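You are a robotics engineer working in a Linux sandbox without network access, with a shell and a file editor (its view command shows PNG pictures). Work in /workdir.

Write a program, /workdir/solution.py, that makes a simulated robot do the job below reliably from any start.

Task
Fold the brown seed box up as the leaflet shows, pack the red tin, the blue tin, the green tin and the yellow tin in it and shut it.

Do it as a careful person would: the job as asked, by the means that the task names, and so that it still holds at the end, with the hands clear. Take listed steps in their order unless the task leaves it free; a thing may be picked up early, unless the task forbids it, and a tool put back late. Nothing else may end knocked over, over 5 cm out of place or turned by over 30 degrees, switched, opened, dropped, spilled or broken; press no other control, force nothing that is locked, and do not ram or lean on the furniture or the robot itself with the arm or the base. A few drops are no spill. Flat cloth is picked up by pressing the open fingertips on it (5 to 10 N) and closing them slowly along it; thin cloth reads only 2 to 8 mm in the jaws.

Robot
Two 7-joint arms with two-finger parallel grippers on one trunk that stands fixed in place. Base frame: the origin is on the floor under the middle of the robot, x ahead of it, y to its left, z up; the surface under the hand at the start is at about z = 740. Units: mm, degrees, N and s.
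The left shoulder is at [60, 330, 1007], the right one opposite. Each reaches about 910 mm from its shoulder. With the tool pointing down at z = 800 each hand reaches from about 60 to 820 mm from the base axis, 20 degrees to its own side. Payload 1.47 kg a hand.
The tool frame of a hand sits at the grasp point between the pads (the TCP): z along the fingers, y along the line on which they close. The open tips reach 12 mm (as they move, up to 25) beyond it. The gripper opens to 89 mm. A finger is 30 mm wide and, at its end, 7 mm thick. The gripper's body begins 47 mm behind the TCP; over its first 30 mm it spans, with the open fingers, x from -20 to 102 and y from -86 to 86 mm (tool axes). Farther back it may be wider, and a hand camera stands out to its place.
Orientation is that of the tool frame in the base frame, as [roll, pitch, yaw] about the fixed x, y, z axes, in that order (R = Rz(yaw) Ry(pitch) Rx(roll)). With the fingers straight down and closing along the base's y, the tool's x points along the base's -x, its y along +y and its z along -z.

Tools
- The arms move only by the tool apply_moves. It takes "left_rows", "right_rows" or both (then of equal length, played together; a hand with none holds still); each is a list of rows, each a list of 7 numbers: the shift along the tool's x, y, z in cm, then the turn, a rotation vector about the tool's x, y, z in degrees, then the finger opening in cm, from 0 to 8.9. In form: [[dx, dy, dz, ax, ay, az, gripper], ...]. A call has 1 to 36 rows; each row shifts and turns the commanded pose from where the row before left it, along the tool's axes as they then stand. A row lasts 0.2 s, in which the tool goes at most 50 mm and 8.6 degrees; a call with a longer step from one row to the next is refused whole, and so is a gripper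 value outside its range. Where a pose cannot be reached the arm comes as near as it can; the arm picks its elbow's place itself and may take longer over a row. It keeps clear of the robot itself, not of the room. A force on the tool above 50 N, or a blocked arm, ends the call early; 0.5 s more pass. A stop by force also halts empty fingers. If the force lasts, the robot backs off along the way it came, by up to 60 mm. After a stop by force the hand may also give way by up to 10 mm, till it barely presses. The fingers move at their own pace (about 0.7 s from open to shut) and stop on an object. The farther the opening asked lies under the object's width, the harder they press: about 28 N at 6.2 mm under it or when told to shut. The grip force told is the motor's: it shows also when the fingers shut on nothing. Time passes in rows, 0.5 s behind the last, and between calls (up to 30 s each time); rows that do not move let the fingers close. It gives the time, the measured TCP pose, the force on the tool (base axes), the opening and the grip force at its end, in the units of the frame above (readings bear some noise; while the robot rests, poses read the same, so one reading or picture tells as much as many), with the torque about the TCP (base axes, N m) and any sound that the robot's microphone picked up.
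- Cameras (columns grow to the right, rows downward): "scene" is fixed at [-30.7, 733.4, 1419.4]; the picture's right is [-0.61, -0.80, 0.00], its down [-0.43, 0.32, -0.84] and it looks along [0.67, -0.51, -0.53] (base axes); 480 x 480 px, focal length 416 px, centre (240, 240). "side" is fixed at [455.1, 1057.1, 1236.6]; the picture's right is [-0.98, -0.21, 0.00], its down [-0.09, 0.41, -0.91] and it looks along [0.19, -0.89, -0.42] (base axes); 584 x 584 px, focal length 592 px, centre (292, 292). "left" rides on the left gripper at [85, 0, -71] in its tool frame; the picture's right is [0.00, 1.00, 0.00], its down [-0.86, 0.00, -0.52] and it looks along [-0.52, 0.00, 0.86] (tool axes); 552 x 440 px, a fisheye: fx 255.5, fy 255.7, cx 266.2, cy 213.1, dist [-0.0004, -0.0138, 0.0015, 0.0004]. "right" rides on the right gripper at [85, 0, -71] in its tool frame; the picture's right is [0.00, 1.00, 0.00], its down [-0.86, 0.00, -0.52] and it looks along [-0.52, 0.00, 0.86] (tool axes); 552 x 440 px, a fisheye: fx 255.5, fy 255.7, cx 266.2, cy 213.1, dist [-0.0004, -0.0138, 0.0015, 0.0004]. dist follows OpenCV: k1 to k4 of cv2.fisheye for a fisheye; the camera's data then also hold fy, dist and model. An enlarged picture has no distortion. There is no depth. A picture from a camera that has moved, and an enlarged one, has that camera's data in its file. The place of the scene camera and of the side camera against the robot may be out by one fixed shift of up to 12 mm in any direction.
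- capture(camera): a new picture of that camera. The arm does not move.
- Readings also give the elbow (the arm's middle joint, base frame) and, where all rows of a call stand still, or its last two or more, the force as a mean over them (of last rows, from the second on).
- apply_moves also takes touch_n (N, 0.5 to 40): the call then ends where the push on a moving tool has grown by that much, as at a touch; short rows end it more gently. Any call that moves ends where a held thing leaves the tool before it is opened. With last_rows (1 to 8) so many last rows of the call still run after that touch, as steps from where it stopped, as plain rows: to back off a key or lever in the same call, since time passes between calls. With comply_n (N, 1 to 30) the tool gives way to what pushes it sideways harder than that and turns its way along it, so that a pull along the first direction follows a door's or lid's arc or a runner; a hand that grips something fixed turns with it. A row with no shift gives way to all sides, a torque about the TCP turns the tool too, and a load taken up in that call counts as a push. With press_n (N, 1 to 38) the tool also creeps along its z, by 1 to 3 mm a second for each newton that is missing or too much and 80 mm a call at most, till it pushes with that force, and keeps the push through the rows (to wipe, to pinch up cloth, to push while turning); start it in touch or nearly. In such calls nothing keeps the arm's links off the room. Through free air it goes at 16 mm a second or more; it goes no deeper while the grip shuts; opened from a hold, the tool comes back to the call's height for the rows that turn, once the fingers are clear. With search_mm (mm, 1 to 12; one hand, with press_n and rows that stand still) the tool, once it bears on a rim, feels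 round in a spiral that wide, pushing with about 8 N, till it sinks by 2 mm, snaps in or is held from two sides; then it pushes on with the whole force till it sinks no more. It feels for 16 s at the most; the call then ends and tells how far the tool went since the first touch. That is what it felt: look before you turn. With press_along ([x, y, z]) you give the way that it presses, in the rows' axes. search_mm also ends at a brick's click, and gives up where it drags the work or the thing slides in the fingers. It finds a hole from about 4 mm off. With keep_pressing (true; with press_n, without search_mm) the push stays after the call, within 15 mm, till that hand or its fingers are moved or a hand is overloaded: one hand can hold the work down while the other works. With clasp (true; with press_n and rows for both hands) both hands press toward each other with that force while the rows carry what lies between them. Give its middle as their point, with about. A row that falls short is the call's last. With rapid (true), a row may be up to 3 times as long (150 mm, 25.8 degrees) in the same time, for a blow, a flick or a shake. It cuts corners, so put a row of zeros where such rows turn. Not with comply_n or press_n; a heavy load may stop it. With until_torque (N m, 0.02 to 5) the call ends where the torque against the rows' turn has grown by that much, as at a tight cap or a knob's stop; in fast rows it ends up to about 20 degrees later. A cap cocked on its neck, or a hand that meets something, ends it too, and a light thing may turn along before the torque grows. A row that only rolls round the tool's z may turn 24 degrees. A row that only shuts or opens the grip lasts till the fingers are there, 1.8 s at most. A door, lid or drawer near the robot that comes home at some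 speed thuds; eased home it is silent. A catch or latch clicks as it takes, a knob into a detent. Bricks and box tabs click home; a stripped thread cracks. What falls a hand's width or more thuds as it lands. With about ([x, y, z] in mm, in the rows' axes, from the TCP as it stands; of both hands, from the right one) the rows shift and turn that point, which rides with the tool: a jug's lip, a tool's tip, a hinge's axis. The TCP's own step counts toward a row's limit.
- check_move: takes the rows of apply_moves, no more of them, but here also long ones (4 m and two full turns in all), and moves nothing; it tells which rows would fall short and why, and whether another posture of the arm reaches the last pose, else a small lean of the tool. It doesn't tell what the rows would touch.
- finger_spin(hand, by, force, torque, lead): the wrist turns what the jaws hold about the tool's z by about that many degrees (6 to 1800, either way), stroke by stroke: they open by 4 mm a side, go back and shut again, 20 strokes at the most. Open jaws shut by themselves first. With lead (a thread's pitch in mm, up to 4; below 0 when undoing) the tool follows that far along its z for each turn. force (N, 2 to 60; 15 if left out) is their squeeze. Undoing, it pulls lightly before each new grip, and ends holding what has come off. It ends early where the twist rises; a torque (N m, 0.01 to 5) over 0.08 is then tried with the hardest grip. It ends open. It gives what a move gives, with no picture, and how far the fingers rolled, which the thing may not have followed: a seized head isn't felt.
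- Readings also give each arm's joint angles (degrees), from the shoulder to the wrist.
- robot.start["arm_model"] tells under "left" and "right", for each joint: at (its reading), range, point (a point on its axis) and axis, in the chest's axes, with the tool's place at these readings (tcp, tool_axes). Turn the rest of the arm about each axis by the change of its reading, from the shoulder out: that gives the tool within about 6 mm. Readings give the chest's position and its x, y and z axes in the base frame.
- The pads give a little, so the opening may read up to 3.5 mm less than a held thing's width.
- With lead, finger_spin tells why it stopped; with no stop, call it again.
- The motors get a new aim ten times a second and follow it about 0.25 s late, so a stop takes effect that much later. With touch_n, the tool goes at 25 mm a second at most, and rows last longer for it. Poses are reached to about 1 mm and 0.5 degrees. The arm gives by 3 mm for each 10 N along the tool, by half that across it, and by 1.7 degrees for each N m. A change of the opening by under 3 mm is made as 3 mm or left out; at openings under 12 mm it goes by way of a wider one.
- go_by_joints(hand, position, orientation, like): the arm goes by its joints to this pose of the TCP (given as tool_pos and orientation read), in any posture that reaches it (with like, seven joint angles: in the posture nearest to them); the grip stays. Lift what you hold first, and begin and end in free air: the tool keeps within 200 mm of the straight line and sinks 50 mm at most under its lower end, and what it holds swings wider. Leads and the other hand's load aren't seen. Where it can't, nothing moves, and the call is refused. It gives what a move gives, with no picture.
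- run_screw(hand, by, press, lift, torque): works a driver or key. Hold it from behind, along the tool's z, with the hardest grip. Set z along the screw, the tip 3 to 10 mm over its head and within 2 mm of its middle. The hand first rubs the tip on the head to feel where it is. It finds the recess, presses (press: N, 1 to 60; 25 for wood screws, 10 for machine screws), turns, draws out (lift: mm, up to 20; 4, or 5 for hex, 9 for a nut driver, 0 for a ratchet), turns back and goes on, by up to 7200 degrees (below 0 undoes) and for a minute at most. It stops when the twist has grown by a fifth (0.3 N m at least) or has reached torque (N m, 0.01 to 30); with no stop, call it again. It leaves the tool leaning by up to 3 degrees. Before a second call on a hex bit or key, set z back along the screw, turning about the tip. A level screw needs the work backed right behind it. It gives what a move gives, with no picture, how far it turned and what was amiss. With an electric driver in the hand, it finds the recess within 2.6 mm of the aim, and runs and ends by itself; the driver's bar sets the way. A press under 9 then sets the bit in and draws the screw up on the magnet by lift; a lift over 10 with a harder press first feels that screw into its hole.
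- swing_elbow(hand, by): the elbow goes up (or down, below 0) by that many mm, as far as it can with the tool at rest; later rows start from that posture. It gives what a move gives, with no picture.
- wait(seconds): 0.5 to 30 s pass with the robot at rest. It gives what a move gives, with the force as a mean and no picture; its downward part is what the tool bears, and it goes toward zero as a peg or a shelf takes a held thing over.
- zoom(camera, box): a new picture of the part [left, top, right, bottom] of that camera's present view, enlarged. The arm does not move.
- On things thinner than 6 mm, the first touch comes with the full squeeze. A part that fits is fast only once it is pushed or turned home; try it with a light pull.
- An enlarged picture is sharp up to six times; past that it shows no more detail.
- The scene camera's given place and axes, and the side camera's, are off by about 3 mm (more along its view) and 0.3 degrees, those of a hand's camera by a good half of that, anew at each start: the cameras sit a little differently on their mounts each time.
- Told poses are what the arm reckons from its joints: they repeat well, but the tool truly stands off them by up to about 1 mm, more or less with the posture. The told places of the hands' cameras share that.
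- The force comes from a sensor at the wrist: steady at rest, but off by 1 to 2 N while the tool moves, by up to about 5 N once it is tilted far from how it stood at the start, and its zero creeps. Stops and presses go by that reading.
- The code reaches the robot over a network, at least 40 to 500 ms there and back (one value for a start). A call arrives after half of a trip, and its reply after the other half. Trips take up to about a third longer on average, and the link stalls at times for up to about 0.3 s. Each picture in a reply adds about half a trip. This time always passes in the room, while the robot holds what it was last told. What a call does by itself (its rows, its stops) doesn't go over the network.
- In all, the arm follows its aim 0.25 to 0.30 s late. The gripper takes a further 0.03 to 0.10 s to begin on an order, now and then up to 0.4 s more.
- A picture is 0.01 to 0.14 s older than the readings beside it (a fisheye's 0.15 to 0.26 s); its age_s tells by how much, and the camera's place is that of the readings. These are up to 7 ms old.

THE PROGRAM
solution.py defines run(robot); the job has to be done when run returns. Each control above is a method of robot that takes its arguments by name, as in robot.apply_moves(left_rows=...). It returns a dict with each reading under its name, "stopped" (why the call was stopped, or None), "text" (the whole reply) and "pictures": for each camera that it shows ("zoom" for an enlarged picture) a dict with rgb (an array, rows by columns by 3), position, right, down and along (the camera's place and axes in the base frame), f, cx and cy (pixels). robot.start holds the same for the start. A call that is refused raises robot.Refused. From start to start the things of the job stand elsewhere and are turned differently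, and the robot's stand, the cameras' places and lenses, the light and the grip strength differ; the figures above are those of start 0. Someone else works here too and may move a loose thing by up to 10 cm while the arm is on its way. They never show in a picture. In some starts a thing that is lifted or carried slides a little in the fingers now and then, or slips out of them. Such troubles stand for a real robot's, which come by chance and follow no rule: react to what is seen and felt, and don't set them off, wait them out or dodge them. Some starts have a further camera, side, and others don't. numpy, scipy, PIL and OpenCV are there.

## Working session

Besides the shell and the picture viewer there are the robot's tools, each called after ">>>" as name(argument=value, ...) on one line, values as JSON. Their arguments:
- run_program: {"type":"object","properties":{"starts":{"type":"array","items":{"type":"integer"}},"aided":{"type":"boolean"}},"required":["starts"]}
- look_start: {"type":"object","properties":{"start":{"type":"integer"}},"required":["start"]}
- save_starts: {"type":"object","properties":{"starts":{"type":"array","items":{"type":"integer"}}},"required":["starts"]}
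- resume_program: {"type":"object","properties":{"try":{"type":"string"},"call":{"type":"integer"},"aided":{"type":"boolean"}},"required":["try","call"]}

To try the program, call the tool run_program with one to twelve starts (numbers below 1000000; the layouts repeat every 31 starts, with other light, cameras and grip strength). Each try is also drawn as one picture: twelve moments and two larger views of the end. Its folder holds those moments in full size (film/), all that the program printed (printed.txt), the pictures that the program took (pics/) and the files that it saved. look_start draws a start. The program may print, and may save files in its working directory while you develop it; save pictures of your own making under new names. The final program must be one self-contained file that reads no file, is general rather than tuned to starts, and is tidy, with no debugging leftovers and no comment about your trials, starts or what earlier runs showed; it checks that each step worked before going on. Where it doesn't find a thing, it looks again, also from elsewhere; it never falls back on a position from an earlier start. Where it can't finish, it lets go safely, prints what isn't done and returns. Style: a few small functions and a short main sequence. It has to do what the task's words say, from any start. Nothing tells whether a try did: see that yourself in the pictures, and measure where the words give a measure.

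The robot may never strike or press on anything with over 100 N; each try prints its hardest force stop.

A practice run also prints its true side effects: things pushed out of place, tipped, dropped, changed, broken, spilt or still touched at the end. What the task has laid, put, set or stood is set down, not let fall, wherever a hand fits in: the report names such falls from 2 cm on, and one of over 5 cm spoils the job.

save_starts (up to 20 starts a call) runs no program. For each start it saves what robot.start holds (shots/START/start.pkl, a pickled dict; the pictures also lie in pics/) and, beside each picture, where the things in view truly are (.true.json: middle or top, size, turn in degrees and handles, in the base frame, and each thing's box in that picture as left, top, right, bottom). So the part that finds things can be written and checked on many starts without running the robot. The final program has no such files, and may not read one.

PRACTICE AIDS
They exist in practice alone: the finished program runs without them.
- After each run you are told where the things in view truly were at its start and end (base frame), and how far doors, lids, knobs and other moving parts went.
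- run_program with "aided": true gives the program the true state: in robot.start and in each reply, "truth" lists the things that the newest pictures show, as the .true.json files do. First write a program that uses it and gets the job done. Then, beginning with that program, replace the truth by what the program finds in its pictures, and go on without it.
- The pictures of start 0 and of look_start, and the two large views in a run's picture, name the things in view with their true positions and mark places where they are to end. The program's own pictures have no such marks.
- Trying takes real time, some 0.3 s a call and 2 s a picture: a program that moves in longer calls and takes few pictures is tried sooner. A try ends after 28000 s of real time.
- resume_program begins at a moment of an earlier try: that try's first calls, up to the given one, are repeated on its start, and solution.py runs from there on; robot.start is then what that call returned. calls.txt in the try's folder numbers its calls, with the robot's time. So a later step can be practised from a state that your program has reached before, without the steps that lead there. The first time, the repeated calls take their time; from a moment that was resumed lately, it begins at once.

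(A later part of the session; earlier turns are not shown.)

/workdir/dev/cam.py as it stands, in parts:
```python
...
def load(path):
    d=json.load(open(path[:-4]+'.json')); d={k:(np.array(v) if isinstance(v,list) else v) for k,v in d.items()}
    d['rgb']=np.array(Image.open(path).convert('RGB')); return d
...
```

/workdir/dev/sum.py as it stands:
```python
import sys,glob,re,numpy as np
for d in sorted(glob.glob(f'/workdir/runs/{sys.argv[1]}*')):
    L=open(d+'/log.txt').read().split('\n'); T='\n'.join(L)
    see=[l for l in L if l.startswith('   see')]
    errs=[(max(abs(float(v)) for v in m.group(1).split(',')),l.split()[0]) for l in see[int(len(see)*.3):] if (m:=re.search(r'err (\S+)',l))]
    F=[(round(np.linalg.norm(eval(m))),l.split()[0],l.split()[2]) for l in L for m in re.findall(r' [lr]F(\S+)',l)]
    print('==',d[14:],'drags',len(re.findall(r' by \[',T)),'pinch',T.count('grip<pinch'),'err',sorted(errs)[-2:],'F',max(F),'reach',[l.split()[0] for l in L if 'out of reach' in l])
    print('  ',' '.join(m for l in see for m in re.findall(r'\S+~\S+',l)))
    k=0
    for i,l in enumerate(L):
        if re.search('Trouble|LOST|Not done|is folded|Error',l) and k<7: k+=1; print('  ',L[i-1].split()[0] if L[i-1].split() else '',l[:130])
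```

>>> run_program(starts=[124,130,100,101,102,103,104,105,107,97], aided=true)

```text
start 124: the program ran to its end; ended at 775 s after 377 calls; force stops 0; side effects: none; picture: runs/057_start124/film.png
truly, at the start (base frame, mm): brown seed box middle [535.0, 36.0, 741.0], turned -111.0 degrees; tin middle [561.0, -306.0, 758.0], turned 15.0 degrees; brown seed box inside top [537.0, 35.0, 743.0], turned -111.0 degrees; tin middle [636.0, -268.0, 758.0], turned 24.0 degrees; tin middle [522.0, -232.0, 758.0], turned 33.0 degrees; tin middle [597.0, -193.0, 758.0], turned 42.0 degrees; brown seed box front wall middle [444.0, 72.0, 741.0], turned to -0.0 degrees (shut 90.0, open 0.0); brown seed box left front ear middle [479.0, 168.0, 741.0], turned to -0.0 degrees (shut 90.0, open 0.0); brown seed box wall top middle [420.0, 81.0, 741.0], turned to -0.0 degrees (shut 90.0, open 0.0); brown seed box left side middle [573.0, 132.0, 741.0], turned to 0.0 degrees (shut 90.0, open 0.0); brown seed box inner wall middle [398.0, 90.0, 741.0], turned to 0.0 degrees (shut 90.0, open 0.0); tin board middle [579.0, -250.0, 745.0], turned 27.0 degrees; brown seed box right front ear middle [404.0, -23.0, 741.0], turned to -0.0 degrees (shut 90.0, open 0.0); brown seed box right side middle [497.0, -60.0, 741.0], turned to 0.0 degrees (shut 90.0, open 0.0); brown seed box back wall middle [626.0, 0.0, 741.0], turned to -0.0 degrees (shut 90.0, open 0.0); brown seed box left back ear middle [664.0, 96.0, 741.0], turned to 0.0 degrees (shut 90.0, open 0.0)
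truly, at the end (base frame, mm): brown seed box middle [545.0, 172.0, 741.0], turned 90.0 degrees; tin middle [573.0, 207.0, 755.0], turned 16.0 degrees; brown seed box inside top [543.0, 172.0, 743.0], turned 90.0 degrees; tin middle [516.0, 208.0, 755.0], turned 25.0 degrees; tin middle [574.0, 139.0, 755.0], turned 34.0 degrees; tin middle [515.0, 138.0, 755.0], turned 43.0 degrees; brown seed box left lid wing middle [543.0, 95.0, 766.0], turned to 87.8 degrees (shut 90.0, open 0.0); brown seed box left side middle [545.0, 91.0, 763.0], turned to 91.5 degrees (shut 90.0, open 0.0); brown seed box right lid wing middle [543.0, 250.0, 766.0], turned to 87.7 degrees (shut 90.0, open 0.0); brown seed box right side middle [545.0, 253.0, 763.0], turned to 91.1 degrees (shut 90.0, open 0.0); brown seed box left back ear middle [473.0, 116.0, 762.0], turned to 92.4 degrees (shut 90.0, open 0.0); brown seed box right back ear middle [472.0, 229.0, 762.0], turned to 91.4 degrees (shut 90.0, open 0.0); brown seed box left front ear middle [618.0, 119.0, 762.0], turned to 89.6 degrees (shut 90.0, open 0.0); brown seed box right front ear middle [618.0, 226.0, 762.0], turned to 89.6 degrees (shut 90.0, open 0.0); brown seed box lid middle [541.0, 172.0, 782.0], turned to 91.1 degrees (shut 90.0, open 0.0); brown seed box wall top middle [619.0, 173.0, 785.0], turned to 83.3 degrees (shut 90.0, open 0.0)
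truly, parts that move: brown seed box front wall turns from 90 (shut) to 0 (open) degrees: -0 at the start, -0.9 to 90.6 on the way, 89.4 at the end; brown seed box left front ear turns from 90 (shut) to 0 (open) degrees: -0 at the start, -72.6 to 155.6 on the way, 89.6 at the end; brown seed box wall top turns from 90 (shut) to 0 (open) degrees: -0 at the start, -0 to 83.4 on the way, 83.3 at the end; brown seed box left side turns from 90 (shut) to 0 (open) degrees: 0 at the start, 0 to 158.7 on the way, 91.5 at the end; brown seed box inner wall turns from 90 (shut) to 0 (open) degrees: 0 at the start, 0 to 109.4 on the way, 95.6 at the end; brown seed box right front ear turns from 90 (shut) to 0 (open) degrees: -0 at the start, -71.8 to 154.1 on the way, 89.6 at the end; brown seed box right side turns from 90 (shut) to 0 (open) degrees: 0 at the start, 0 to 158.4 on the way, 91.1 at the end; brown seed box back wall turns from 90 (shut) to 0 (open) degrees: -0 at the start, -0.9 to 90.6 on the way, 90.6 at the end

start 130: the program ran to its end; ended at 746 s after 371 calls; force stops 0; side effects: none; picture: runs/057_start130/film.png
truly, at the start (base frame, mm): brown seed box middle [491.0, 103.0, 741.0], turned -22.0 degrees; tin middle [575.0, -160.0, 758.0], turned 147.0 degrees; brown seed box inside top [492.0, 105.0, 743.0], turned -22.0 degrees; tin middle [496.0, -130.0, 758.0], turned 156.0 degrees; tin middle [544.0, -239.0, 758.0], turned 165.0 degrees; tin middle [466.0, -209.0, 758.0], turned 174.0 degrees; brown seed box left side middle [396.0, 142.0, 741.0], turned to 0.0 degrees (shut 90.0, open 0.0); brown seed box left back ear middle [432.0, 232.0, 741.0], turned to 0.0 degrees (shut 90.0, open 0.0); brown seed box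 back wall middle [528.0, 195.0, 741.0], turned to -0.0 degrees (shut 90.0, open 0.0); brown seed box left front ear middle [358.0, 49.0, 741.0], turned to -0.0 degrees (shut 90.0, open 0.0); brown seed box front wall middle [455.0, 12.0, 741.0], turned to -0.0 degrees (shut 90.0, open 0.0); tin board middle [520.0, -184.0, 745.0], turned 159.0 degrees; brown seed box left lid wing middle [477.0, 318.0, 741.0], turned to 0.0 degrees (shut 90.0, open 0.0); brown seed box wall top middle [445.0, -11.0, 741.0], turned to -0.0 degrees (shut 90.0, open 0.0); brown seed box lid middle [563.0, 281.0, 741.0], turned to 0.0 degrees (shut 90.0, open 0.0); brown seed box right side middle [587.0, 65.0, 741.0], turned to 0.0 degrees (shut 90.0, open 0.0)
truly, at the end (base frame, mm): brown seed box middle [536.0, 172.0, 741.0], turned 90.0 degrees; tin middle [565.0, 205.0, 755.0], turned 148.0 degrees; brown seed box inside top [534.0, 172.0, 743.0], turned 90.0 degrees; tin middle [509.0, 206.0, 755.0], turned 156.0 degrees; tin middle [567.0, 138.0, 755.0], turned 166.0 degrees; tin middle [510.0, 138.0, 755.0], turned 174.0 degrees; brown seed box right lid wing middle [534.0, 250.0, 768.0], turned to 87.7 degrees (shut 90.0, open 0.0); brown seed box left lid wing middle [534.0, 94.0, 768.0], turned to 87.8 degrees (shut 90.0, open 0.0); brown seed box right side middle [537.0, 253.0, 763.0], turned to 91.0 degrees (shut 90.0, open 0.0); brown seed box left side middle [536.0, 91.0, 763.0], turned to 91.5 degrees (shut 90.0, open 0.0); brown seed box right back ear middle [464.0, 229.0, 762.0], turned to 91.0 degrees (shut 90.0, open 0.0); brown seed box left back ear middle [465.0, 116.0, 762.0], turned to 95.3 degrees (shut 90.0, open 0.0); brown seed box right front ear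 middle [610.0, 226.0, 763.0], turned to 89.6 degrees (shut 90.0, open 0.0); brown seed box left front ear middle [609.0, 118.0, 762.0], turned to 89.6 degrees (shut 90.0, open 0.0); brown seed box lid middle [531.0, 172.0, 784.0], turned to 90.2 degrees (shut 90.0, open 0.0); brown seed box wall top middle [610.0, 172.0, 785.0], turned to 85.1 degrees (shut 90.0, open 0.0)
truly, parts that move: brown seed box left side turns from 90 (shut) to 0 (open) degrees: 0 at the start, 0 to 159.5 on the way, 91.5 at the end; brown seed box left back ear turns from 90 (shut) to 0 (open) degrees: 0 at the start, -75.2 to 166.5 on the way, 95.3 at the end; brown seed box back wall turns from 90 (shut) to 0 (open) degrees: -0 at the start, -0.9 to 90.6 on the way, 90.6 at the end; brown seed box left front ear turns from 90 (shut) to 0 (open) degrees: -0 at the start, -75.2 to 154.3 on the way, 89.6 at the end; brown seed box front wall turns from 90 (shut) to 0 (open) degrees: -0 at the start, -0.9 to 90.6 on the way, 89.3 at the end; brown seed box left lid wing turns from 90 (shut) to 0 (open) degrees: 0 at the start, 0 to 118.5 on the way, 87.8 at the end; brown seed box wall top turns from 90 (shut) to 0 (open) degrees: -0 at the start, -0 to 88.5 on the way, 85.1 at the end; brown seed box lid turns from 90 (shut) to 0 (open) degrees: 0 at the start, -1.8 to 90.2 on the way, 90.2 at the end

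start 100: the program ran to its end; ended at 843 s after 383 calls; force stops 0; side effects: none; picture: runs/057_start100/film.png
truly, at the start (base frame, mm): brown seed box middle [578.0, 188.0, 741.0], turned -105.0 degrees; tin middle [461.0, -127.0, 758.0], turned -26.0 degrees; brown seed box inside top [579.0, 188.0, 743.0], turned -105.0 degrees; tin middle [542.0, -148.0, 758.0], turned -17.0 degrees; tin middle [482.0, -46.0, 758.0], turned -8.0 degrees; tin middle [563.0, -66.0, 758.0], turned 1.0 degrees; brown seed box left side middle [605.0, 288.0, 741.0], turned to 0.0 degrees (shut 90.0, open 0.0); brown seed box front wall middle [483.0, 214.0, 741.0], turned to -0.0 degrees (shut 90.0, open 0.0); brown seed box left front ear middle [508.0, 314.0, 741.0], turned to -0.0 degrees (shut 90.0, open 0.0); brown seed box back wall middle [673.0, 162.0, 741.0], turned to -0.0 degrees (shut 90.0, open 0.0); brown seed box wall top middle [459.0, 221.0, 741.0], turned to -0.0 degrees (shut 90.0, open 0.0); brown seed box left back ear middle [699.0, 262.0, 741.0], turned to 0.0 degrees (shut 90.0, open 0.0); brown seed box right side middle [551.0, 89.0, 741.0], turned to 0.0 degrees (shut 90.0, open 0.0); brown seed box inner wall middle [435.0, 227.0, 741.0], turned to 0.0 degrees (shut 90.0, open 0.0); tin board middle [512.0, -97.0, 745.0], turned -14.0 degrees; brown seed box right front ear middle [454.0, 116.0, 741.0], turned to -0.0 degrees (shut 90.0, open 0.0)
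truly, at the end (base frame, mm): brown seed box middle [542.0, 173.0, 741.0], turned 91.0 degrees; tin middle [570.0, 208.0, 755.0], turned -25.0 degrees; brown seed box inside top [541.0, 173.0, 743.0], turned 91.0 degrees; tin middle [512.0, 206.0, 755.0], turned -16.0 degrees; tin middle [570.0, 140.0, 755.0], turned -7.0 degrees; tin middle [514.0, 139.0, 755.0], turned 2.0 degrees; brown seed box left lid wing middle [542.0, 96.0, 766.0], turned to 87.8 degrees (shut 90.0, open 0.0); brown seed box right lid wing middle [539.0, 251.0, 766.0], turned to 87.6 degrees (shut 90.0, open 0.0); brown seed box left side middle [544.0, 92.0, 763.0], turned to 91.5 degrees (shut 90.0, open 0.0); brown seed box right side middle [541.0, 255.0, 763.0], turned to 90.6 degrees (shut 90.0, open 0.0); brown seed box left back ear middle [472.0, 115.0, 762.0], turned to 92.6 degrees (shut 90.0, open 0.0); brown seed box right back ear middle [469.0, 229.0, 763.0], turned to 92.1 degrees (shut 90.0, open 0.0); brown seed box right front ear middle [615.0, 229.0, 763.0], turned to 89.6 degrees (shut 90.0, open 0.0); brown seed box left front ear middle [617.0, 121.0, 762.0], turned to 89.6 degrees (shut 90.0, open 0.0); brown seed box lid middle [538.0, 173.0, 783.0], turned to 90.9 degrees (shut 90.0, open 0.0); brown seed box wall top middle [616.0, 175.0, 785.0], turned to 83.9 degrees (shut 90.0, open 0.0)
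truly, parts that move: brown seed box left side turns from 90 (shut) to 0 (open) degrees: 0 at the start, 0 to 158.5 on the way, 91.5 at the end; brown seed box front wall turns from 90 (shut) to 0 (open) degrees: -0 at the start, -0.9 to 90.6 on the way, 89.3 at the end; brown seed box left front ear turns from 90 (shut) to 0 (open) degrees: -0 at the start, -71.9 to 156.5 on the way, 89.6 at the end; brown seed box back wall turns from 90 (shut) to 0 (open) degrees: -0 at the start, -0.3 to 90.7 on the way, 90.7 at the end; brown seed box wall top turns from 90 (shut) to 0 (open) degrees: -0 at the start, -0 to 96.9 on the way, 83.9 at the end; brown seed box left back ear turns from 90 (shut) to 0 (open) degrees: 0 at the start, -71.8 to 161.6 on the way, 92.6 at the end; brown seed box right side turns from 90 (shut) to 0 (open) degrees: 0 at the start, 0 to 157.9 on the way, 90.6 at the end; brown seed box inner wall turns from 90 (shut) to 0 (open) degrees: 0 at the start, 0 to 109.5 on the way, 95.1 at the end

start 101: the program ran to its end; ended at 749 s after 369 calls; force stops 0; side effects: none; picture: runs/057_start101/film.png
truly, at the start (base frame, mm): brown seed box middle [520.0, 216.0, 741.0], turned -22.0 degrees; tin middle [605.0, -65.0, 758.0], turned -118.0 degrees; brown seed box inside top [520.0, 217.0, 743.0], turned -22.0 degrees; tin middle [581.0, -146.0, 758.0], turned -109.0 degrees; tin middle [685.0, -89.0, 758.0], turned -100.0 degrees; tin middle [662.0, -169.0, 758.0], turned -91.0 degrees; tin board middle [633.0, -117.0, 745.0], turned -106.0 degrees; brown seed box left front ear middle [386.0, 162.0, 741.0], turned to -0.0 degrees (shut 90.0, open 0.0); brown seed box front wall middle [482.0, 125.0, 741.0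], turned to -0.0 degrees (shut 90.0, open 0.0); brown seed box wall top middle [473.0, 102.0, 741.0], turned to -0.0 degrees (shut 90.0, open 0.0); brown seed box left side middle [425.0, 255.0, 741.0], turned to 0.0 degrees (shut 90.0, open 0.0); brown seed box inner wall middle [463.0, 79.0, 741.0], turned to 0.0 degrees (shut 90.0, open 0.0); brown seed box right front ear middle [577.0, 84.0, 741.0], turned to -0.0 degrees (shut 90.0, open 0.0); brown seed box left back ear middle [462.0, 345.0, 741.0], turned to 0.0 degrees (shut 90.0, open 0.0); brown seed box right side middle [615.0, 176.0, 741.0], turned to 0.0 degrees (shut 90.0, open 0.0); brown seed box back wall middle [557.0, 307.0, 741.0], turned to -0.0 degrees (shut 90.0, open 0.0)
truly, at the end (base frame, mm): brown seed box middle [551.0, 173.0, 741.0], turned 92.0 degrees; tin middle [581.0, 210.0, 755.0], turned -115.0 degrees; brown seed box inside top [549.0, 173.0, 743.0], turned 92.0 degrees; tin middle [521.0, 205.0, 755.0], turned -107.0 degrees; tin middle [581.0, 140.0, 755.0], turned -97.0 degrees; tin middle [524.0, 138.0, 755.0], turned -89.0 degrees; brown seed box right lid wing middle [546.0, 250.0, 766.0], turned to 87.6 degrees (shut 90.0, open 0.0); brown seed box left lid wing middle [552.0, 95.0, 766.0], turned to 87.8 degrees (shut 90.0, open 0.0); brown seed box right side middle [548.0, 254.0, 763.0], turned to 90.8 degrees (shut 90.0, open 0.0); brown seed box left side middle [554.0, 92.0, 763.0], turned to 91.5 degrees (shut 90.0, open 0.0); brown seed box left back ear middle [481.0, 114.0, 762.0], turned to 91.5 degrees (shut 90.0, open 0.0); brown seed box right front ear middle [622.0, 230.0, 763.0], turned to 89.6 degrees (shut 90.0, open 0.0); brown seed box right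 back ear middle [476.0, 227.0, 763.0], turned to 90.2 degrees (shut 90.0, open 0.0); brown seed box left front ear middle [627.0, 122.0, 762.0], turned to 89.6 degrees (shut 90.0, open 0.0); brown seed box lid middle [547.0, 173.0, 782.0], turned to 91.5 degrees (shut 90.0, open 0.0); brown seed box wall top middle [625.0, 176.0, 785.0], turned to 80.8 degrees (shut 90.0, open 0.0)
truly, parts that move: brown seed box left front ear turns from 90 (shut) to 0 (open) degrees: -0 at the start, -73.5 to 155 on the way, 89.6 at the end; brown seed box front wall turns from 90 (shut) to 0 (open) degrees: -0 at the start, -1 to 90.6 on the way, 89.4 at the end; brown seed box wall top turns from 90 (shut) to 0 (open) degrees: -0 at the start, -0 to 80.8 on the way, 80.8 at the end; brown seed box left side turns from 90 (shut) to 0 (open) degrees: 0 at the start, 0 to 159 on the way, 91.5 at the end; brown seed box inner wall turns from 90 (shut) to 0 (open) degrees: 0 at the start, 0 to 107.6 on the way, 98.1 at the end; brown seed box right front ear turns from 90 (shut) to 0 (open) degrees: -0 at the start, -68.9 to 155.1 on the way, 89.6 at the end; brown seed box left back ear turns from 90 (shut) to 0 (open) degrees: 0 at the start, -73.5 to 160.1 on the way, 91.5 at the end; brown seed box right side turns from 90 (shut) to 0 (open) degrees: 0 at the start, 0 to 157.5 on the way, 90.8 at the end

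start 102: the program ran to its end; ended at 790 s after 387 calls; force stops 0; side effects: none; picture: runs/057_start102/film.png
truly, at the start (base frame, mm): brown seed box middle [562.0, 114.0, 741.0], turned -112.0 degrees; tin middle [501.0, -318.0, 758.0], turned -19.0 degrees; brown seed box inside top [563.0, 114.0, 743.0], turned -112.0 degrees; tin middle [585.0, -327.0, 758.0], turned -10.0 degrees; tin middle [511.0, -234.0, 758.0], turned -1.0 degrees; tin middle [594.0, -244.0, 758.0], turned 8.0 degrees; tin board middle [548.0, -281.0, 745.0], turned -7.0 degrees; brown seed box right front ear middle [431.0, 56.0, 741.0], turned to -0.0 degrees (shut 90.0, open 0.0); brown seed box inner wall middle [425.0, 169.0, 741.0], turned to 0.0 degrees (shut 90.0, open 0.0); brown seed box wall top middle [447.0, 160.0, 741.0], turned to -0.0 degrees (shut 90.0, open 0.0); brown seed box front wall middle [470.0, 151.0, 741.0], turned to -0.0 degrees (shut 90.0, open 0.0); brown seed box right side middle [524.0, 18.0, 741.0], turned to 0.0 degrees (shut 90.0, open 0.0); brown seed box left front ear middle [506.0, 247.0, 741.0], turned to -0.0 degrees (shut 90.0, open 0.0); brown seed box left side middle [600.0, 210.0, 741.0], turned to 0.0 degrees (shut 90.0, open 0.0); brown seed box right back ear middle [615.0, -17.0, 741.0], turned to 0.0 degrees (shut 90.0, open 0.0); brown seed box back wall middle [653.0, 78.0, 741.0], turned to -0.0 degrees (shut 90.0, open 0.0)
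truly, at the end (base frame, mm): brown seed box middle [544.0, 168.0, 741.0], turned 90.0 degrees; tin middle [572.0, 202.0, 755.0], turned -18.0 degrees; brown seed box inside top [542.0, 168.0, 743.0], turned 90.0 degrees; tin middle [515.0, 201.0, 755.0], turned -9.0 degrees; tin middle [573.0, 134.0, 755.0], turned 0.0 degrees; tin middle [517.0, 134.0, 755.0], turned 9.0 degrees; brown seed box left lid wing middle [542.0, 90.0, 766.0], turned to 87.8 degrees (shut 90.0, open 0.0); brown seed box left side middle [544.0, 87.0, 763.0], turned to 91.4 degrees (shut 90.0, open 0.0); brown seed box right lid wing middle [541.0, 245.0, 766.0], turned to 87.7 degrees (shut 90.0, open 0.0); brown seed box right side middle [543.0, 249.0, 763.0], turned to 90.9 degrees (shut 90.0, open 0.0); brown seed box left back ear middle [473.0, 111.0, 762.0], turned to 94.8 degrees (shut 90.0, open 0.0); brown seed box right back ear middle [472.0, 224.0, 763.0], turned to 93.3 degrees (shut 90.0, open 0.0); brown seed box left front ear middle [618.0, 114.0, 762.0], turned to 89.6 degrees (shut 90.0, open 0.0); brown seed box right front ear middle [617.0, 222.0, 763.0], turned to 89.6 degrees (shut 90.0, open 0.0); brown seed box lid middle [539.0, 168.0, 783.0], turned to 90.8 degrees (shut 90.0, open 0.0); brown seed box wall top middle [617.0, 168.0, 785.0], turned to 82.9 degrees (shut 90.0, open 0.0)
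truly, parts that move: brown seed box right front ear turns from 90 (shut) to 0 (open) degrees: -0 at the start, -73 to 155.3 on the way, 89.6 at the end; brown seed box inner wall turns from 90 (shut) to 0 (open) degrees: 0 at the start, 0 to 109.5 on the way, 96.1 at the end; brown seed box wall top turns from 90 (shut) to 0 (open) degrees: -0 at the start, -0 to 86.1 on the way, 82.9 at the end; brown seed box front wall turns from 90 (shut) to 0 (open) degrees: -0 at the start, -0.9 to 90.6 on the way, 89.4 at the end; brown seed box right side turns from 90 (shut) to 0 (open) degrees: 0 at the start, 0 to 158.8 on the way, 90.9 at the end; brown seed box left front ear turns from 90 (shut) to 0 (open) degrees: -0 at the start, -75 to 155.6 on the way, 89.6 at the end; brown seed box left side turns from 90 (shut) to 0 (open) degrees: 0 at the start, 0 to 159.5 on the way, 91.4 at the end; brown seed box right back ear turns from 90 (shut) to 0 (open) degrees: 0 at the start, -73 to 161.6 on the way, 93.3 at the end

start 103: the program ran to its end; ended at 831 s after 378 calls; force stops 0; side effects: none; picture: runs/057_start103/film.png
truly, at the start (base frame, mm): brown seed box middle [537.0, 45.0, 741.0], turned -114.0 degrees; tin middle [488.0, -303.0, 758.0], turned -11.0 degrees; brown seed box inside top [538.0, 44.0, 743.0], turned -114.0 degrees; tin middle [572.0, -302.0, 758.0], turned -2.0 degrees; tin middle [487.0, -219.0, 758.0], turned 7.0 degrees; tin middle [571.0, -218.0, 758.0], turned 16.0 degrees; tin board middle [530.0, -261.0, 745.0], turned 1.0 degrees; brown seed box front wall middle [447.0, 84.0, 741.0], turned to -0.0 degrees (shut 90.0, open 0.0); brown seed box wall top middle [424.0, 94.0, 741.0], turned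 to -0.0 degrees (shut 90.0, open 0.0); brown seed box inner wall middle [401.0, 104.0, 741.0], turned to 0.0 degrees (shut 90.0, open 0.0); brown seed box right front ear middle [404.0, -10.0, 741.0], turned to -0.0 degrees (shut 90.0, open 0.0); brown seed box right side middle [496.0, -50.0, 741.0], turned to 0.0 degrees (shut 90.0, open 0.0); brown seed box left front ear middle [486.0, 179.0, 741.0], turned to -0.0 degrees (shut 90.0, open 0.0); brown seed box left side middle [578.0, 139.0, 741.0], turned to 0.0 degrees (shut 90.0, open 0.0); brown seed box back wall middle [627.0, 5.0, 741.0], turned to -0.0 degrees (shut 90.0, open 0.0); brown seed box right back ear middle [585.0, -89.0, 741.0], turned to 0.0 degrees (shut 90.0, open 0.0)
truly, at the end (base frame, mm): brown seed box middle [547.0, 173.0, 741.0], turned 91.0 degrees; tin middle [575.0, 208.0, 755.0], turned -9.0 degrees; brown seed box inside top [545.0, 173.0, 743.0], turned 91.0 degrees; tin middle [517.0, 206.0, 755.0], turned -1.0 degrees; tin middle [577.0, 140.0, 755.0], turned 9.0 degrees; tin middle [519.0, 137.0, 755.0], turned 16.0 degrees; brown seed box left lid wing middle [547.0, 95.0, 765.0], turned to 87.8 degrees (shut 90.0, open 0.0); brown seed box left side middle [549.0, 92.0, 763.0], turned to 91.5 degrees (shut 90.0, open 0.0); brown seed box right lid wing middle [543.0, 250.0, 765.0], turned to 87.7 degrees (shut 90.0, open 0.0); brown seed box right side middle [545.0, 254.0, 763.0], turned to 91.3 degrees (shut 90.0, open 0.0); brown seed box left back ear middle [478.0, 114.0, 762.0], turned to 95.5 degrees (shut 90.0, open 0.0); brown seed box right back ear middle [474.0, 228.0, 762.0], turned to 93.4 degrees (shut 90.0, open 0.0); brown seed box right front ear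 middle [619.0, 228.0, 762.0], turned to 89.6 degrees (shut 90.0, open 0.0); brown seed box left front ear middle [622.0, 121.0, 762.0], turned to 89.6 degrees (shut 90.0, open 0.0); brown seed box lid middle [543.0, 173.0, 782.0], turned to 91.4 degrees (shut 90.0, open 0.0); brown seed box wall top middle [621.0, 174.0, 785.0], turned to 84.2 degrees (shut 90.0, open 0.0)
truly, parts that move: brown seed box front wall turns from 90 (shut) to 0 (open) degrees: -0 at the start, -1 to 90.6 on the way, 89.3 at the end; brown seed box wall top turns from 90 (shut) to 0 (open) degrees: -0 at the start, -0 to 85.8 on the way, 84.2 at the end; brown seed box inner wall turns from 90 (shut) to 0 (open) degrees: 0 at the start, 0 to 109 on the way, 94.8 at the end; brown seed box right front ear turns from 90 (shut) to 0 (open) degrees: -0 at the start, -72.3 to 154.4 on the way, 89.6 at the end; brown seed box right side turns from 90 (shut) to 0 (open) degrees: 0 at the start, 0 to 158.6 on the way, 91.3 at the end; brown seed box left front ear turns from 90 (shut) to 0 (open) degrees: -0 at the start, -73.9 to 155.1 on the way, 89.6 at the end; brown seed box left side turns from 90 (shut) to 0 (open) degrees: 0 at the start, 0 to 159.1 on the way, 91.5 at the end; brown seed box back wall turns from 90 (shut) to 0 (open) degrees: -0 at the start, -0.9 to 90.7 on the way, 90.7 at the end

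start 104: the program ran to its end; ended at 803 s after 401 calls; force stops 0; side effects: none; picture: runs/057_start104/film.png
truly, at the start (base frame, mm): brown seed box middle [633.0, 199.0, 741.0], turned 14.0 degrees; tin middle [702.0, -55.0, 758.0], turned 179.0 degrees; brown seed box inside top [632.0, 201.0, 743.0], turned 14.0 degrees; tin middle [620.0, -72.0, 758.0], turned -172.0 degrees; tin middle [719.0, -138.0, 758.0], turned -163.0 degrees; tin middle [637.0, -154.0, 758.0], turned -154.0 degrees; brown seed box left side middle [532.0, 175.0, 741.0], turned to 0.0 degrees (shut 90.0, open 0.0); brown seed box left back ear middle [510.0, 270.0, 741.0], turned to 0.0 degrees (shut 90.0, open 0.0); brown seed box left front ear middle [556.0, 77.0, 741.0], turned to -0.0 degrees (shut 90.0, open 0.0); brown seed box left lid wing middle [496.0, 366.0, 741.0], turned to 0.0 degrees (shut 90.0, open 0.0); brown seed box back wall middle [609.0, 295.0, 741.0], turned to -0.0 degrees (shut 90.0, open 0.0); brown seed box front wall middle [656.0, 104.0, 741.0], turned to -0.0 degrees (shut 90.0, open 0.0); brown seed box wall top middle [662.0, 80.0, 741.0], turned to -0.0 degrees (shut 90.0, open 0.0); brown seed box inner wall middle [668.0, 56.0, 741.0], turned to 0.0 degrees (shut 90.0, open 0.0); brown seed box lid middle [587.0, 385.0, 741.0], turned to 0.0 degrees (shut 90.0, open 0.0); brown seed box right side middle [733.0, 224.0, 741.0], turned to 0.0 degrees (shut 90.0, open 0.0)
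truly, at the end (base frame, mm): brown seed box middle [543.0, 168.0, 741.0], turned 92.0 degrees; tin middle [573.0, 203.0, 755.0], turned -179.0 degrees; brown seed box inside top [541.0, 168.0, 743.0], turned 92.0 degrees; tin middle [515.0, 200.0, 755.0], turned -170.0 degrees; tin middle [573.0, 136.0, 755.0], turned -161.0 degrees; tin middle [514.0, 133.0, 755.0], turned -152.0 degrees; brown seed box left lid wing middle [542.0, 90.0, 765.0], turned to 87.8 degrees (shut 90.0, open 0.0); brown seed box left side middle [545.0, 87.0, 763.0], turned to 91.6 degrees (shut 90.0, open 0.0); brown seed box right lid wing middle [538.0, 246.0, 765.0], turned to 87.6 degrees (shut 90.0, open 0.0); brown seed box right side middle [541.0, 249.0, 763.0], turned to 90.5 degrees (shut 90.0, open 0.0); brown seed box left back ear middle [472.0, 110.0, 762.0], turned to 91.6 degrees (shut 90.0, open 0.0); brown seed box right front ear middle [615.0, 224.0, 763.0], turned to 89.6 degrees (shut 90.0, open 0.0); brown seed box right back ear middle [469.0, 223.0, 763.0], turned to 91.9 degrees (shut 90.0, open 0.0); brown seed box left front ear middle [618.0, 116.0, 762.0], turned to 89.6 degrees (shut 90.0, open 0.0); brown seed box lid middle [538.0, 168.0, 781.0], turned to 91.8 degrees (shut 90.0, open 0.0); brown seed box wall top middle [616.0, 170.0, 785.0], turned to 84.1 degrees (shut 90.0, open 0.0)
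truly, parts that move: brown seed box left side turns from 90 (shut) to 0 (open) degrees: 0 at the start, 0 to 159.2 on the way, 91.6 at the end; brown seed box left back ear turns from 90 (shut) to 0 (open) degrees: 0 at the start, -74.2 to 159.8 on the way, 91.6 at the end; brown seed box left front ear turns from 90 (shut) to 0 (open) degrees: -0 at the start, -74.3 to 154 on the way, 89.6 at the end; brown seed box left lid wing turns from 90 (shut) to 0 (open) degrees: 0 at the start, 0 to 121.5 on the way, 87.8 at the end; brown seed box back wall turns from 90 (shut) to 0 (open) degrees: -0 at the start, -0.2 to 90.6 on the way, 90.6 at the end; brown seed box front wall turns from 90 (shut) to 0 (open) degrees: -0 at the start, -0.9 to 90.6 on the way, 89.3 at the end; brown seed box wall top turns from 90 (shut) to 0 (open) degrees: -0 at the start, -0 to 84.9 on the way, 84.1 at the end; brown seed box inner wall turns from 90 (shut) to 0 (open) degrees: 0 at the start, 0 to 109.4 on the way, 94.9 at the end

start 105: the program ran to its end; ended at 818 s after 389 calls; force stops 0; side effects: none; picture: runs/057_start105/film.png
truly, at the start (base frame, mm): brown seed box middle [548.0, 170.0, 741.0], turned -119.0 degrees; tin middle [595.0, -184.0, 758.0], turned 26.0 degrees; brown seed box inside top [549.0, 169.0, 743.0], turned -119.0 degrees; tin middle [661.0, -132.0, 758.0], turned 35.0 degrees; tin middle [543.0, -117.0, 758.0], turned 44.0 degrees; tin middle [609.0, -66.0, 758.0], turned 53.0 degrees; brown seed box right front ear middle [410.0, 129.0, 741.0], turned to -0.0 degrees (shut 90.0, open 0.0); brown seed box front wall middle [462.0, 218.0, 741.0], turned to -0.0 degrees (shut 90.0, open 0.0); brown seed box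 wall top middle [441.0, 230.0, 741.0], turned to -0.0 degrees (shut 90.0, open 0.0); brown seed box inner wall middle [419.0, 242.0, 741.0], turned to 0.0 degrees (shut 90.0, open 0.0); tin board middle [602.0, -125.0, 745.0], turned 38.0 degrees; brown seed box right side middle [497.0, 80.0, 741.0], turned to 0.0 degrees (shut 90.0, open 0.0); brown seed box left front ear middle [511.0, 309.0, 741.0], turned to -0.0 degrees (shut 90.0, open 0.0); brown seed box left side middle [599.0, 259.0, 741.0], turned to 0.0 degrees (shut 90.0, open 0.0); brown seed box right back ear middle [582.0, 32.0, 741.0], turned to 0.0 degrees (shut 90.0, open 0.0); brown seed box back wall middle [633.0, 121.0, 741.0], turned to -0.0 degrees (shut 90.0, open 0.0)
truly, at the end (base frame, mm): brown seed box middle [546.0, 172.0, 741.0], turned 91.0 degrees; tin middle [576.0, 208.0, 755.0], turned 28.0 degrees; brown seed box inside top [544.0, 172.0, 743.0], turned 91.0 degrees; tin middle [518.0, 205.0, 755.0], turned 36.0 degrees; tin middle [575.0, 139.0, 755.0], turned 31.0 degrees; tin middle [519.0, 137.0, 755.0], turned 54.0 degrees; brown seed box left lid wing middle [545.0, 94.0, 766.0], turned to 87.8 degrees (shut 90.0, open 0.0); brown seed box right lid wing middle [542.0, 249.0, 766.0], turned to 87.7 degrees (shut 90.0, open 0.0); brown seed box left side middle [547.0, 91.0, 763.0], turned to 91.5 degrees (shut 90.0, open 0.0); brown seed box right side middle [545.0, 253.0, 763.0], turned to 91.2 degrees (shut 90.0, open 0.0); brown seed box left back ear middle [475.0, 114.0, 762.0], turned to 94.3 degrees (shut 90.0, open 0.0); brown seed box right back ear middle [472.0, 228.0, 762.0], turned to 91.9 degrees (shut 90.0, open 0.0); brown seed box right front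 ear middle [618.0, 227.0, 762.0], turned to 89.6 degrees (shut 90.0, open 0.0); brown seed box left front ear middle [620.0, 119.0, 762.0], turned to 89.6 degrees (shut 90.0, open 0.0); brown seed box lid middle [541.0, 172.0, 783.0], turned to 90.8 degrees (shut 90.0, open 0.0); brown seed box wall top middle [619.0, 173.0, 785.0], turned to 84.7 degrees (shut 90.0, open 0.0)
truly, parts that move: brown seed box right front ear turns from 90 (shut) to 0 (open) degrees: -0 at the start, -71.4 to 155.3 on the way, 89.6 at the end; brown seed box front wall turns from 90 (shut) to 0 (open) degrees: -0 at the start, -1 to 90.6 on the way, 89.3 at the end; brown seed box wall top turns from 90 (shut) to 0 (open) degrees: -0 at the start, -0 to 88.4 on the way, 84.7 at the end; brown seed box inner wall turns from 90 (shut) to 0 (open) degrees: 0 at the start, 0 to 108.9 on the way, 94.3 at the end; brown seed box right side turns from 90 (shut) to 0 (open) degrees: 0 at the start, 0 to 158.3 on the way, 91.2 at the end; brown seed box left front ear turns from 90 (shut) to 0 (open) degrees: -0 at the start, -75.4 to 154.8 on the way, 89.6 at the end; brown seed box left side turns from 90 (shut) to 0 (open) degrees: 0 at the start, 0 to 159.6 on the way, 91.5 at the end; brown seed box right back ear turns from 90 (shut) to 0 (open) degrees: 0 at the start, -71.4 to 161.2 on the way, 91.9 at the end

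start 107: the program ran to its end; ended at 755 s after 391 calls; force stops 0; side effects: none; picture: runs/057_start107/film.png
truly, at the start (base frame, mm): brown seed box middle [494.0, 145.0, 741.0], turned -6.0 degrees; tin middle [584.0, -164.0, 758.0], turned 85.0 degrees; brown seed box inside top [494.0, 147.0, 743.0], turned -6.0 degrees; tin middle [574.0, -80.0, 758.0], turned 94.0 degrees; tin middle [500.0, -173.0, 758.0], turned 103.0 degrees; tin middle [490.0, -90.0, 758.0], turned 112.0 degrees; brown seed box left side middle [392.0, 156.0, 741.0], turned to 0.0 degrees (shut 90.0, open 0.0); brown seed box left back ear middle [402.0, 253.0, 741.0], turned to 0.0 degrees (shut 90.0, open 0.0); brown seed box back wall middle [505.0, 243.0, 741.0], turned to -0.0 degrees (shut 90.0, open 0.0); brown seed box left front ear middle [381.0, 56.0, 741.0], turned to -0.0 degrees (shut 90.0, open 0.0); brown seed box front wall middle [484.0, 47.0, 741.0], turned to -0.0 degrees (shut 90.0, open 0.0); brown seed box wall top middle [481.0, 22.0, 741.0], turned to -0.0 degrees (shut 90.0, open 0.0); brown seed box right side middle [597.0, 134.0, 741.0], turned to 0.0 degrees (shut 90.0, open 0.0); brown seed box inner wall middle [479.0, -2.0, 741.0], turned to 0.0 degrees (shut 90.0, open 0.0); brown seed box left lid wing middle [422.0, 348.0, 741.0], turned to 0.0 degrees (shut 90.0, open 0.0); brown seed box right back ear middle [607.0, 231.0, 741.0], turned to 0.0 degrees (shut 90.0, open 0.0)
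truly, at the end (base frame, mm): brown seed box middle [546.0, 173.0, 741.0], turned 90.0 degrees; tin middle [575.0, 207.0, 755.0], turned 85.0 degrees; brown seed box inside top [544.0, 173.0, 743.0], turned 90.0 degrees; tin middle [516.0, 208.0, 755.0], turned 97.0 degrees; tin middle [574.0, 140.0, 755.0], turned 102.0 degrees; tin middle [518.0, 139.0, 755.0], turned 113.0 degrees; brown seed box left lid wing middle [544.0, 95.0, 767.0], turned to 87.8 degrees (shut 90.0, open 0.0); brown seed box right lid wing middle [544.0, 250.0, 767.0], turned to 87.7 degrees (shut 90.0, open 0.0); brown seed box left side middle [546.0, 92.0, 763.0], turned to 91.5 degrees (shut 90.0, open 0.0); brown seed box right side middle [546.0, 254.0, 763.0], turned to 91.2 degrees (shut 90.0, open 0.0); brown seed box left back ear middle [474.0, 116.0, 762.0], turned to 93.6 degrees (shut 90.0, open 0.0); brown seed box right back ear middle [473.0, 230.0, 762.0], turned to 91.0 degrees (shut 90.0, open 0.0); brown seed box left front ear middle [619.0, 119.0, 762.0], turned to 89.6 degrees (shut 90.0, open 0.0); brown seed box right front ear middle [619.0, 226.0, 762.0], turned to 89.6 degrees (shut 90.0, open 0.0); brown seed box lid middle [541.0, 173.0, 783.0], turned to 90.4 degrees (shut 90.0, open 0.0); brown seed box wall top middle [619.0, 172.0, 785.0], turned to 83.1 degrees (shut 90.0, open 0.0)
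truly, parts that move: brown seed box left side turns from 90 (shut) to 0 (open) degrees: 0 at the start, 0 to 158.6 on the way, 91.5 at the end; brown seed box left back ear turns from 90 (shut) to 0 (open) degrees: 0 at the start, -72.3 to 163.7 on the way, 93.6 at the end; brown seed box back wall turns from 90 (shut) to 0 (open) degrees: -0 at the start, -0.3 to 90.6 on the way, 90.6 at the end; brown seed box left front ear turns from 90 (shut) to 0 (open) degrees: -0 at the start, -72.3 to 157.3 on the way, 89.6 at the end; brown seed box front wall turns from 90 (shut) to 0 (open) degrees: -0 at the start, -1 to 90.6 on the way, 89.4 at the end; brown seed box wall top turns from 90 (shut) to 0 (open) degrees: -0 at the start, -0 to 88.7 on the way, 83.1 at the end; brown seed box right side turns from 90 (shut) to 0 (open) degrees: 0 at the start, 0 to 158.7 on the way, 91.2 at the end; brown seed box inner wall turns from 90 (shut) to 0 (open) degrees: 0 at the start, 0 to 108.7 on the way, 95.9 at the end

start 97: the program ran to its end; ended at 880 s after 387 calls; force stops 0; side effects: none; picture: runs/057_start97/film.png
truly, at the start (base frame, mm): brown seed box middle [585.0, 126.0, 741.0], turned 42.0 degrees; tin middle [645.0, -122.0, 758.0], turned 150.0 degrees; brown seed box inside top [584.0, 127.0, 743.0], turned 42.0 degrees; tin middle [565.0, -97.0, 758.0], turned 159.0 degrees; tin middle [620.0, -202.0, 758.0], turned 168.0 degrees; tin middle [540.0, -177.0, 758.0], turned 177.0 degrees; brown seed box left back ear middle [444.0, 130.0, 741.0], turned to 0.0 degrees (shut 90.0, open 0.0); brown seed box left lid wing middle [386.0, 208.0, 741.0], turned to 0.0 degrees (shut 90.0, open 0.0); brown seed box back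 wall middle [520.0, 199.0, 741.0], turned to -0.0 degrees (shut 90.0, open 0.0); brown seed box left side middle [508.0, 57.0, 741.0], turned to 0.0 degrees (shut 90.0, open 0.0); brown seed box lid middle [458.0, 268.0, 741.0], turned to -0.0 degrees (shut 90.0, open 0.0); brown seed box lid flap middle [399.0, 335.0, 741.0], turned to 0.0 degrees (shut 90.0, open 0.0); brown seed box right back ear middle [597.0, 267.0, 741.0], turned to 0.0 degrees (shut 90.0, open 0.0); tin board middle [592.0, -149.0, 745.0], turned 162.0 degrees; brown seed box right lid wing middle [526.0, 333.0, 741.0], turned to 0.0 degrees (shut 90.0, open 0.0); brown seed box left front ear middle [575.0, -18.0, 741.0], turned to -0.0 degrees (shut 90.0, open 0.0)
truly, at the end (base frame, mm): brown seed box middle [544.0, 173.0, 741.0], turned 90.0 degrees; tin middle [573.0, 208.0, 755.0], turned 151.0 degrees; brown seed box inside top [543.0, 173.0, 743.0], turned 90.0 degrees; tin middle [514.0, 207.0, 755.0], turned 159.0 degrees; tin middle [571.0, 140.0, 755.0], turned 169.0 degrees; tin middle [513.0, 140.0, 755.0], turned 177.0 degrees; brown seed box right lid wing middle [542.0, 251.0, 767.0], turned to 87.6 degrees (shut 90.0, open 0.0); brown seed box right side middle [544.0, 254.0, 763.0], turned to 90.6 degrees (shut 90.0, open 0.0); brown seed box left lid wing middle [542.0, 96.0, 767.0], turned to 87.8 degrees (shut 90.0, open 0.0); brown seed box left side middle [544.0, 92.0, 763.0], turned to 91.3 degrees (shut 90.0, open 0.0); brown seed box right back ear middle [471.0, 230.0, 763.0], turned to 90.5 degrees (shut 90.0, open 0.0); brown seed box left back ear middle [473.0, 116.0, 762.0], turned to 95.2 degrees (shut 90.0, open 0.0); brown seed box right front ear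 middle [618.0, 227.0, 763.0], turned to 89.6 degrees (shut 90.0, open 0.0); brown seed box left front ear middle [618.0, 119.0, 762.0], turned to 89.6 degrees (shut 90.0, open 0.0); brown seed box lid middle [540.0, 173.0, 783.0], turned to 90.7 degrees (shut 90.0, open 0.0); brown seed box wall top middle [618.0, 173.0, 785.0], turned to 85.4 degrees (shut 90.0, open 0.0)
truly, parts that move: brown seed box left back ear turns from 90 (shut) to 0 (open) degrees: 0 at the start, -73.5 to 165.6 on the way, 95.2 at the end; brown seed box left lid wing turns from 90 (shut) to 0 (open) degrees: 0 at the start, 0 to 123.2 on the way, 87.8 at the end; brown seed box back wall turns from 90 (shut) to 0 (open) degrees: -0 at the start, -0 to 90.6 on the way, 90.6 at the end; brown seed box left side turns from 90 (shut) to 0 (open) degrees: 0 at the start, 0 to 159 on the way, 91.3 at the end; brown seed box lid turns from 90 (shut) to 0 (open) degrees: -0 at the start, -1.4 to 90.7 on the way, 90.7 at the end; brown seed box lid flap turns from 90 (shut) to 0 (open) degrees: 0 at the start, 0 to 141.7 on the way, 89.7 at the end; brown seed box right back ear turns from 90 (shut) to 0 (open) degrees: 0 at the start, -70.3 to 157.3 on the way, 90.5 at the end; brown seed box right lid wing turns from 90 (shut) to 0 (open) degrees: 0 at the start, 0 to 118.2 on the way, 87.6 at the end
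```

```bash
cd /workdir; python3 dev/sum.py 057 | cut -c1-170
```

```text
== 057_start100 drags 3 pinch 3 err [(2.7, 'see265'), (3.5, 'see206')] F (21, '82', 'fold_flank') reach []
   RS~94 LS~97 LBE~92 LFE~91 RBE~94 RFE~89 FW~48 BW~38 RW~62 LW~61 FL~93 BW~34 LID~61 LID~90
   see383 The box is folded, packed and shut.
== 057_start101 drags 2 pinch 2 err [(4.2, 'see337'), (4.4, 'see268')] F (21, '48', 'descend') reach []
   RS~95 LS~98 LBE~91 LFE~89 RBE~92 RFE~89 FW~47 BW~38 RW~62 LW~61 FL~90 BW~35 LID~61 LID~90
   see369 The box is folded, packed and shut.
== 057_start102 drags 3 pinch 4 err [(3.4, 'see250'), (3.7, 'see237')] F (20, '241', 'wait<lift_from_beside') reach ['276']
   RS~96 LS~98 LBE~94 LFE~91 RBE~93 RFE~90 FW~48 BW~38 RW~60 LW~61 FL~93 BW~31 LID~62 LID~90
   see387 The box is folded, packed and shut.
== 057_start103 drags 4 pinch 4 err [(3.6, 'see248'), (3.7, 'see261')] F (20, '.57', 'shift<press') reach []
   RS~96 LS~98 LBE~95 LFE~91 RBE~93 RFE~89 FW~48 BW~38 RW~61 LW~61 FL~87 BW~33 LID~61 LID~90
   see378 The box is folded, packed and shut.
== 057_start104 drags 3 pinch 4 err [(3.4, 'see229'), (3.5, 'see262')] F (22, '57', 'fold_flank') reach []
   RS~95 LS~97 LBE~91 LFE~89 RBE~93 RFE~91 FW~48 BW~38 RW~59 LW~61 FL~90 BW~31 LID~62 LID~91
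   319 Trouble: the fingers miss the green tin
   see401 The box is folded, packed and shut.
== 057_start105 drags 3 pinch 3 err [(3.0, 'see188'), (3.0, 'see357')] F (20, '230', 'descend') reach []
   RS~96 LS~98 LBE~93 LFE~90 RBE~92 RFE~90 FW~48 BW~39 RW~61 LW~61 FL~91 BW~36 LID~61 LID~90
   306 Trouble: the fingers miss the green tin
   see389 The box is folded, packed and shut.
== 057_start107 drags 3 pinch 4 err [(3.5, 'see261'), (3.5, 'see301')] F (23, '.225', 'shift<press') reach []
   RS~96 LS~98 LBE~92 LFE~89 RBE~90 RFE~90 FW~48 BW~38 RW~61 LW~61 FL~89 BW~30 LID~61 LID~91
   291 Trouble: the fingers miss the blue tin
   see391 The box is folded, packed and shut.
== 057_start124 drags 4 pinch 3 err [(3.1, 'see259'), (3.3, 'see212')] F (21, '89', 'fold_flank') reach []
   RS~95 LS~98 LBE~91 LFE~91 RBE~92 RFE~90 FW~48 BW~38 RW~61 LW~61 FL~89 BW~31 LID~61 LID~90
   see377 The box is folded, packed and shut.
== 057_start130 drags 2 pinch 4 err [(2.7, 'see340'), (2.8, 'see266')] F (21, '48', 'fold_flank') reach ['254', '255', '256']
   RS~97 LS~98 LBE~94 LFE~89 RBE~90 RFE~89 FW~48 BW~38 RW~59 LW~60 FL~90 BW~31 LID~61 LID~90
   256 Trouble: a hand cannot get to where it is needed
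   see371 The box is folded, packed and shut.
== 057_start97 drags 4 pinch 4 err [(4.0, 'see239'), (4.2, 'see200')] F (23, '.235', 'shift<press') reach []
   RS~95 LS~97 LBE~95 LFE~91 RBE~93 RFE~92 FW~48 BW~37 RW~61 LW~63 FL~87 BW~35 LID~61 LID~90
   see387 The box is folded, packed and shut.
```

```bash
cd /workdir && cp -r src dev/src_057; for s in 104 105 107; do grep -B6 -A12 -m1 "Trouble" runs/057_start$s/log.txt | grep -v '^\.\|rearr\|let_go' | cut -c1-110; echo; done; grep "out of reach" runs/057_start{130,102}/log.txt | cut -c18-330 | sed -n '1p;4p'
```

```text
   tins g-1,2 y0,2
   tins y3,2 g1,2
317 t659 pick_tin rw62.4 
318 t661 pick_tin 
319 t662 grip<pick_tin rw40.5 
Trouble: the fingers miss the green tin
   see329 0.96 err 3.0,0.8,0.4 
   see333 0.95 err 2.0,1.3,0.5 

   tins g1,0 y0,0
   tins y-1,1 g0,1
304 t665 pick_tin rw62.4 
305 t666 pick_tin 
306 t668 grip<pick_tin rw39.7 
Trouble: the fingers miss the green tin
   see316 0.95 err 2.9,-0.6,0.2 
   see320 0.94 err 2.5,-0.6,0.1 

   tins b0,-1 y1,0 g0,1
   tins y4,3 b1,2
290 t592 pick_tin rw62.4 
291 t594 pick_tin  stopped in row 6 (right hand): the force on the tool changed by as much as was asked; the c
Trouble: the fingers miss the blue tin
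   see301 0.94 err 3.5,0.7,-0.5 
   see305 0.93 err 1.6,0.4,-0.4 

/log.txt:254 t552 travel<packed rw68.1  right hand out of reach, approached as far as the arm can: row 9 (row 9: joint 1 at its end (1 is at the shoulder); short by 5.0 mm and 3.0 degrees) [[68.1, 17.2, -85.6, 120.2, 32.4, 66.9, 56.8], [175.2, -74.1, -91.1, 90.0, -87.9, 81.8, 111.4]]
/log.txt:276 t591 set_tin_down  right hand out of reach, approached as far as the arm can: row 21 (row 21: joint 1 at its end (1 is at the shoulder); short by 23.0 mm and 0.0 degrees) [[43.0, 4.5, -57.9, 117.6, 14.9, 63.5, 68.1], [175.4, -83.0, -89.9, 90.6, -103.3, 88.7, 85.9]]
```

```bash
cd /workdir && python3 - <<'EOF'
import pickle,glob,numpy as np
for s,lo,hi in ((104,310,345),(105,298,332),(107,284,315)):
    prev=None
    for f in sorted(glob.glob(f'runs/057_start{s}/tin_*.pkl')):
        n=int(f[-7:-4])
        if lo<=n<=hi:
            T=[tuple(int(v) for v in t) for t in pickle.load(open(f,'rb'))['tins'] if t[1]<60]
            if T!=prev: print(s,n,T)
            prev=T
prev=None
for f in sorted(glob.glob(f'runs/055_start52/tin_*.pkl'))[:7]:
    T=[tuple(int(v) for v in t) for t in pickle.load(open(f,'rb'))['tins'] if t[1]<60]
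    if T!=prev: print(52,f[-7:-4],T)
    prev=T
EOF
```

```text
104 311 [(719, -138, 758), (637, -154, 758)]
104 333 [(679, -81, 758), (637, -154, 758)]
105 301 [(543, -117, 758), (609, -66, 758)]
105 320 [(574, -115, 758), (609, -66, 758)]
107 287 [(574, -80, 758), (500, -173, 758), (490, -90, 758)]
107 305 [(543, -130, 758), (500, -173, 758), (490, -90, 758)]
52 280 [(670, -238, 758), (642, -159, 758), (591, -266, 758), (563, -187, 758)]
52 302 [(654, -206, 758), (642, -159, 758), (591, -266, 758), (563, -187, 758)]
52 318 [(642, -159, 758), (591, -266, 758), (563, -187, 758)]
```

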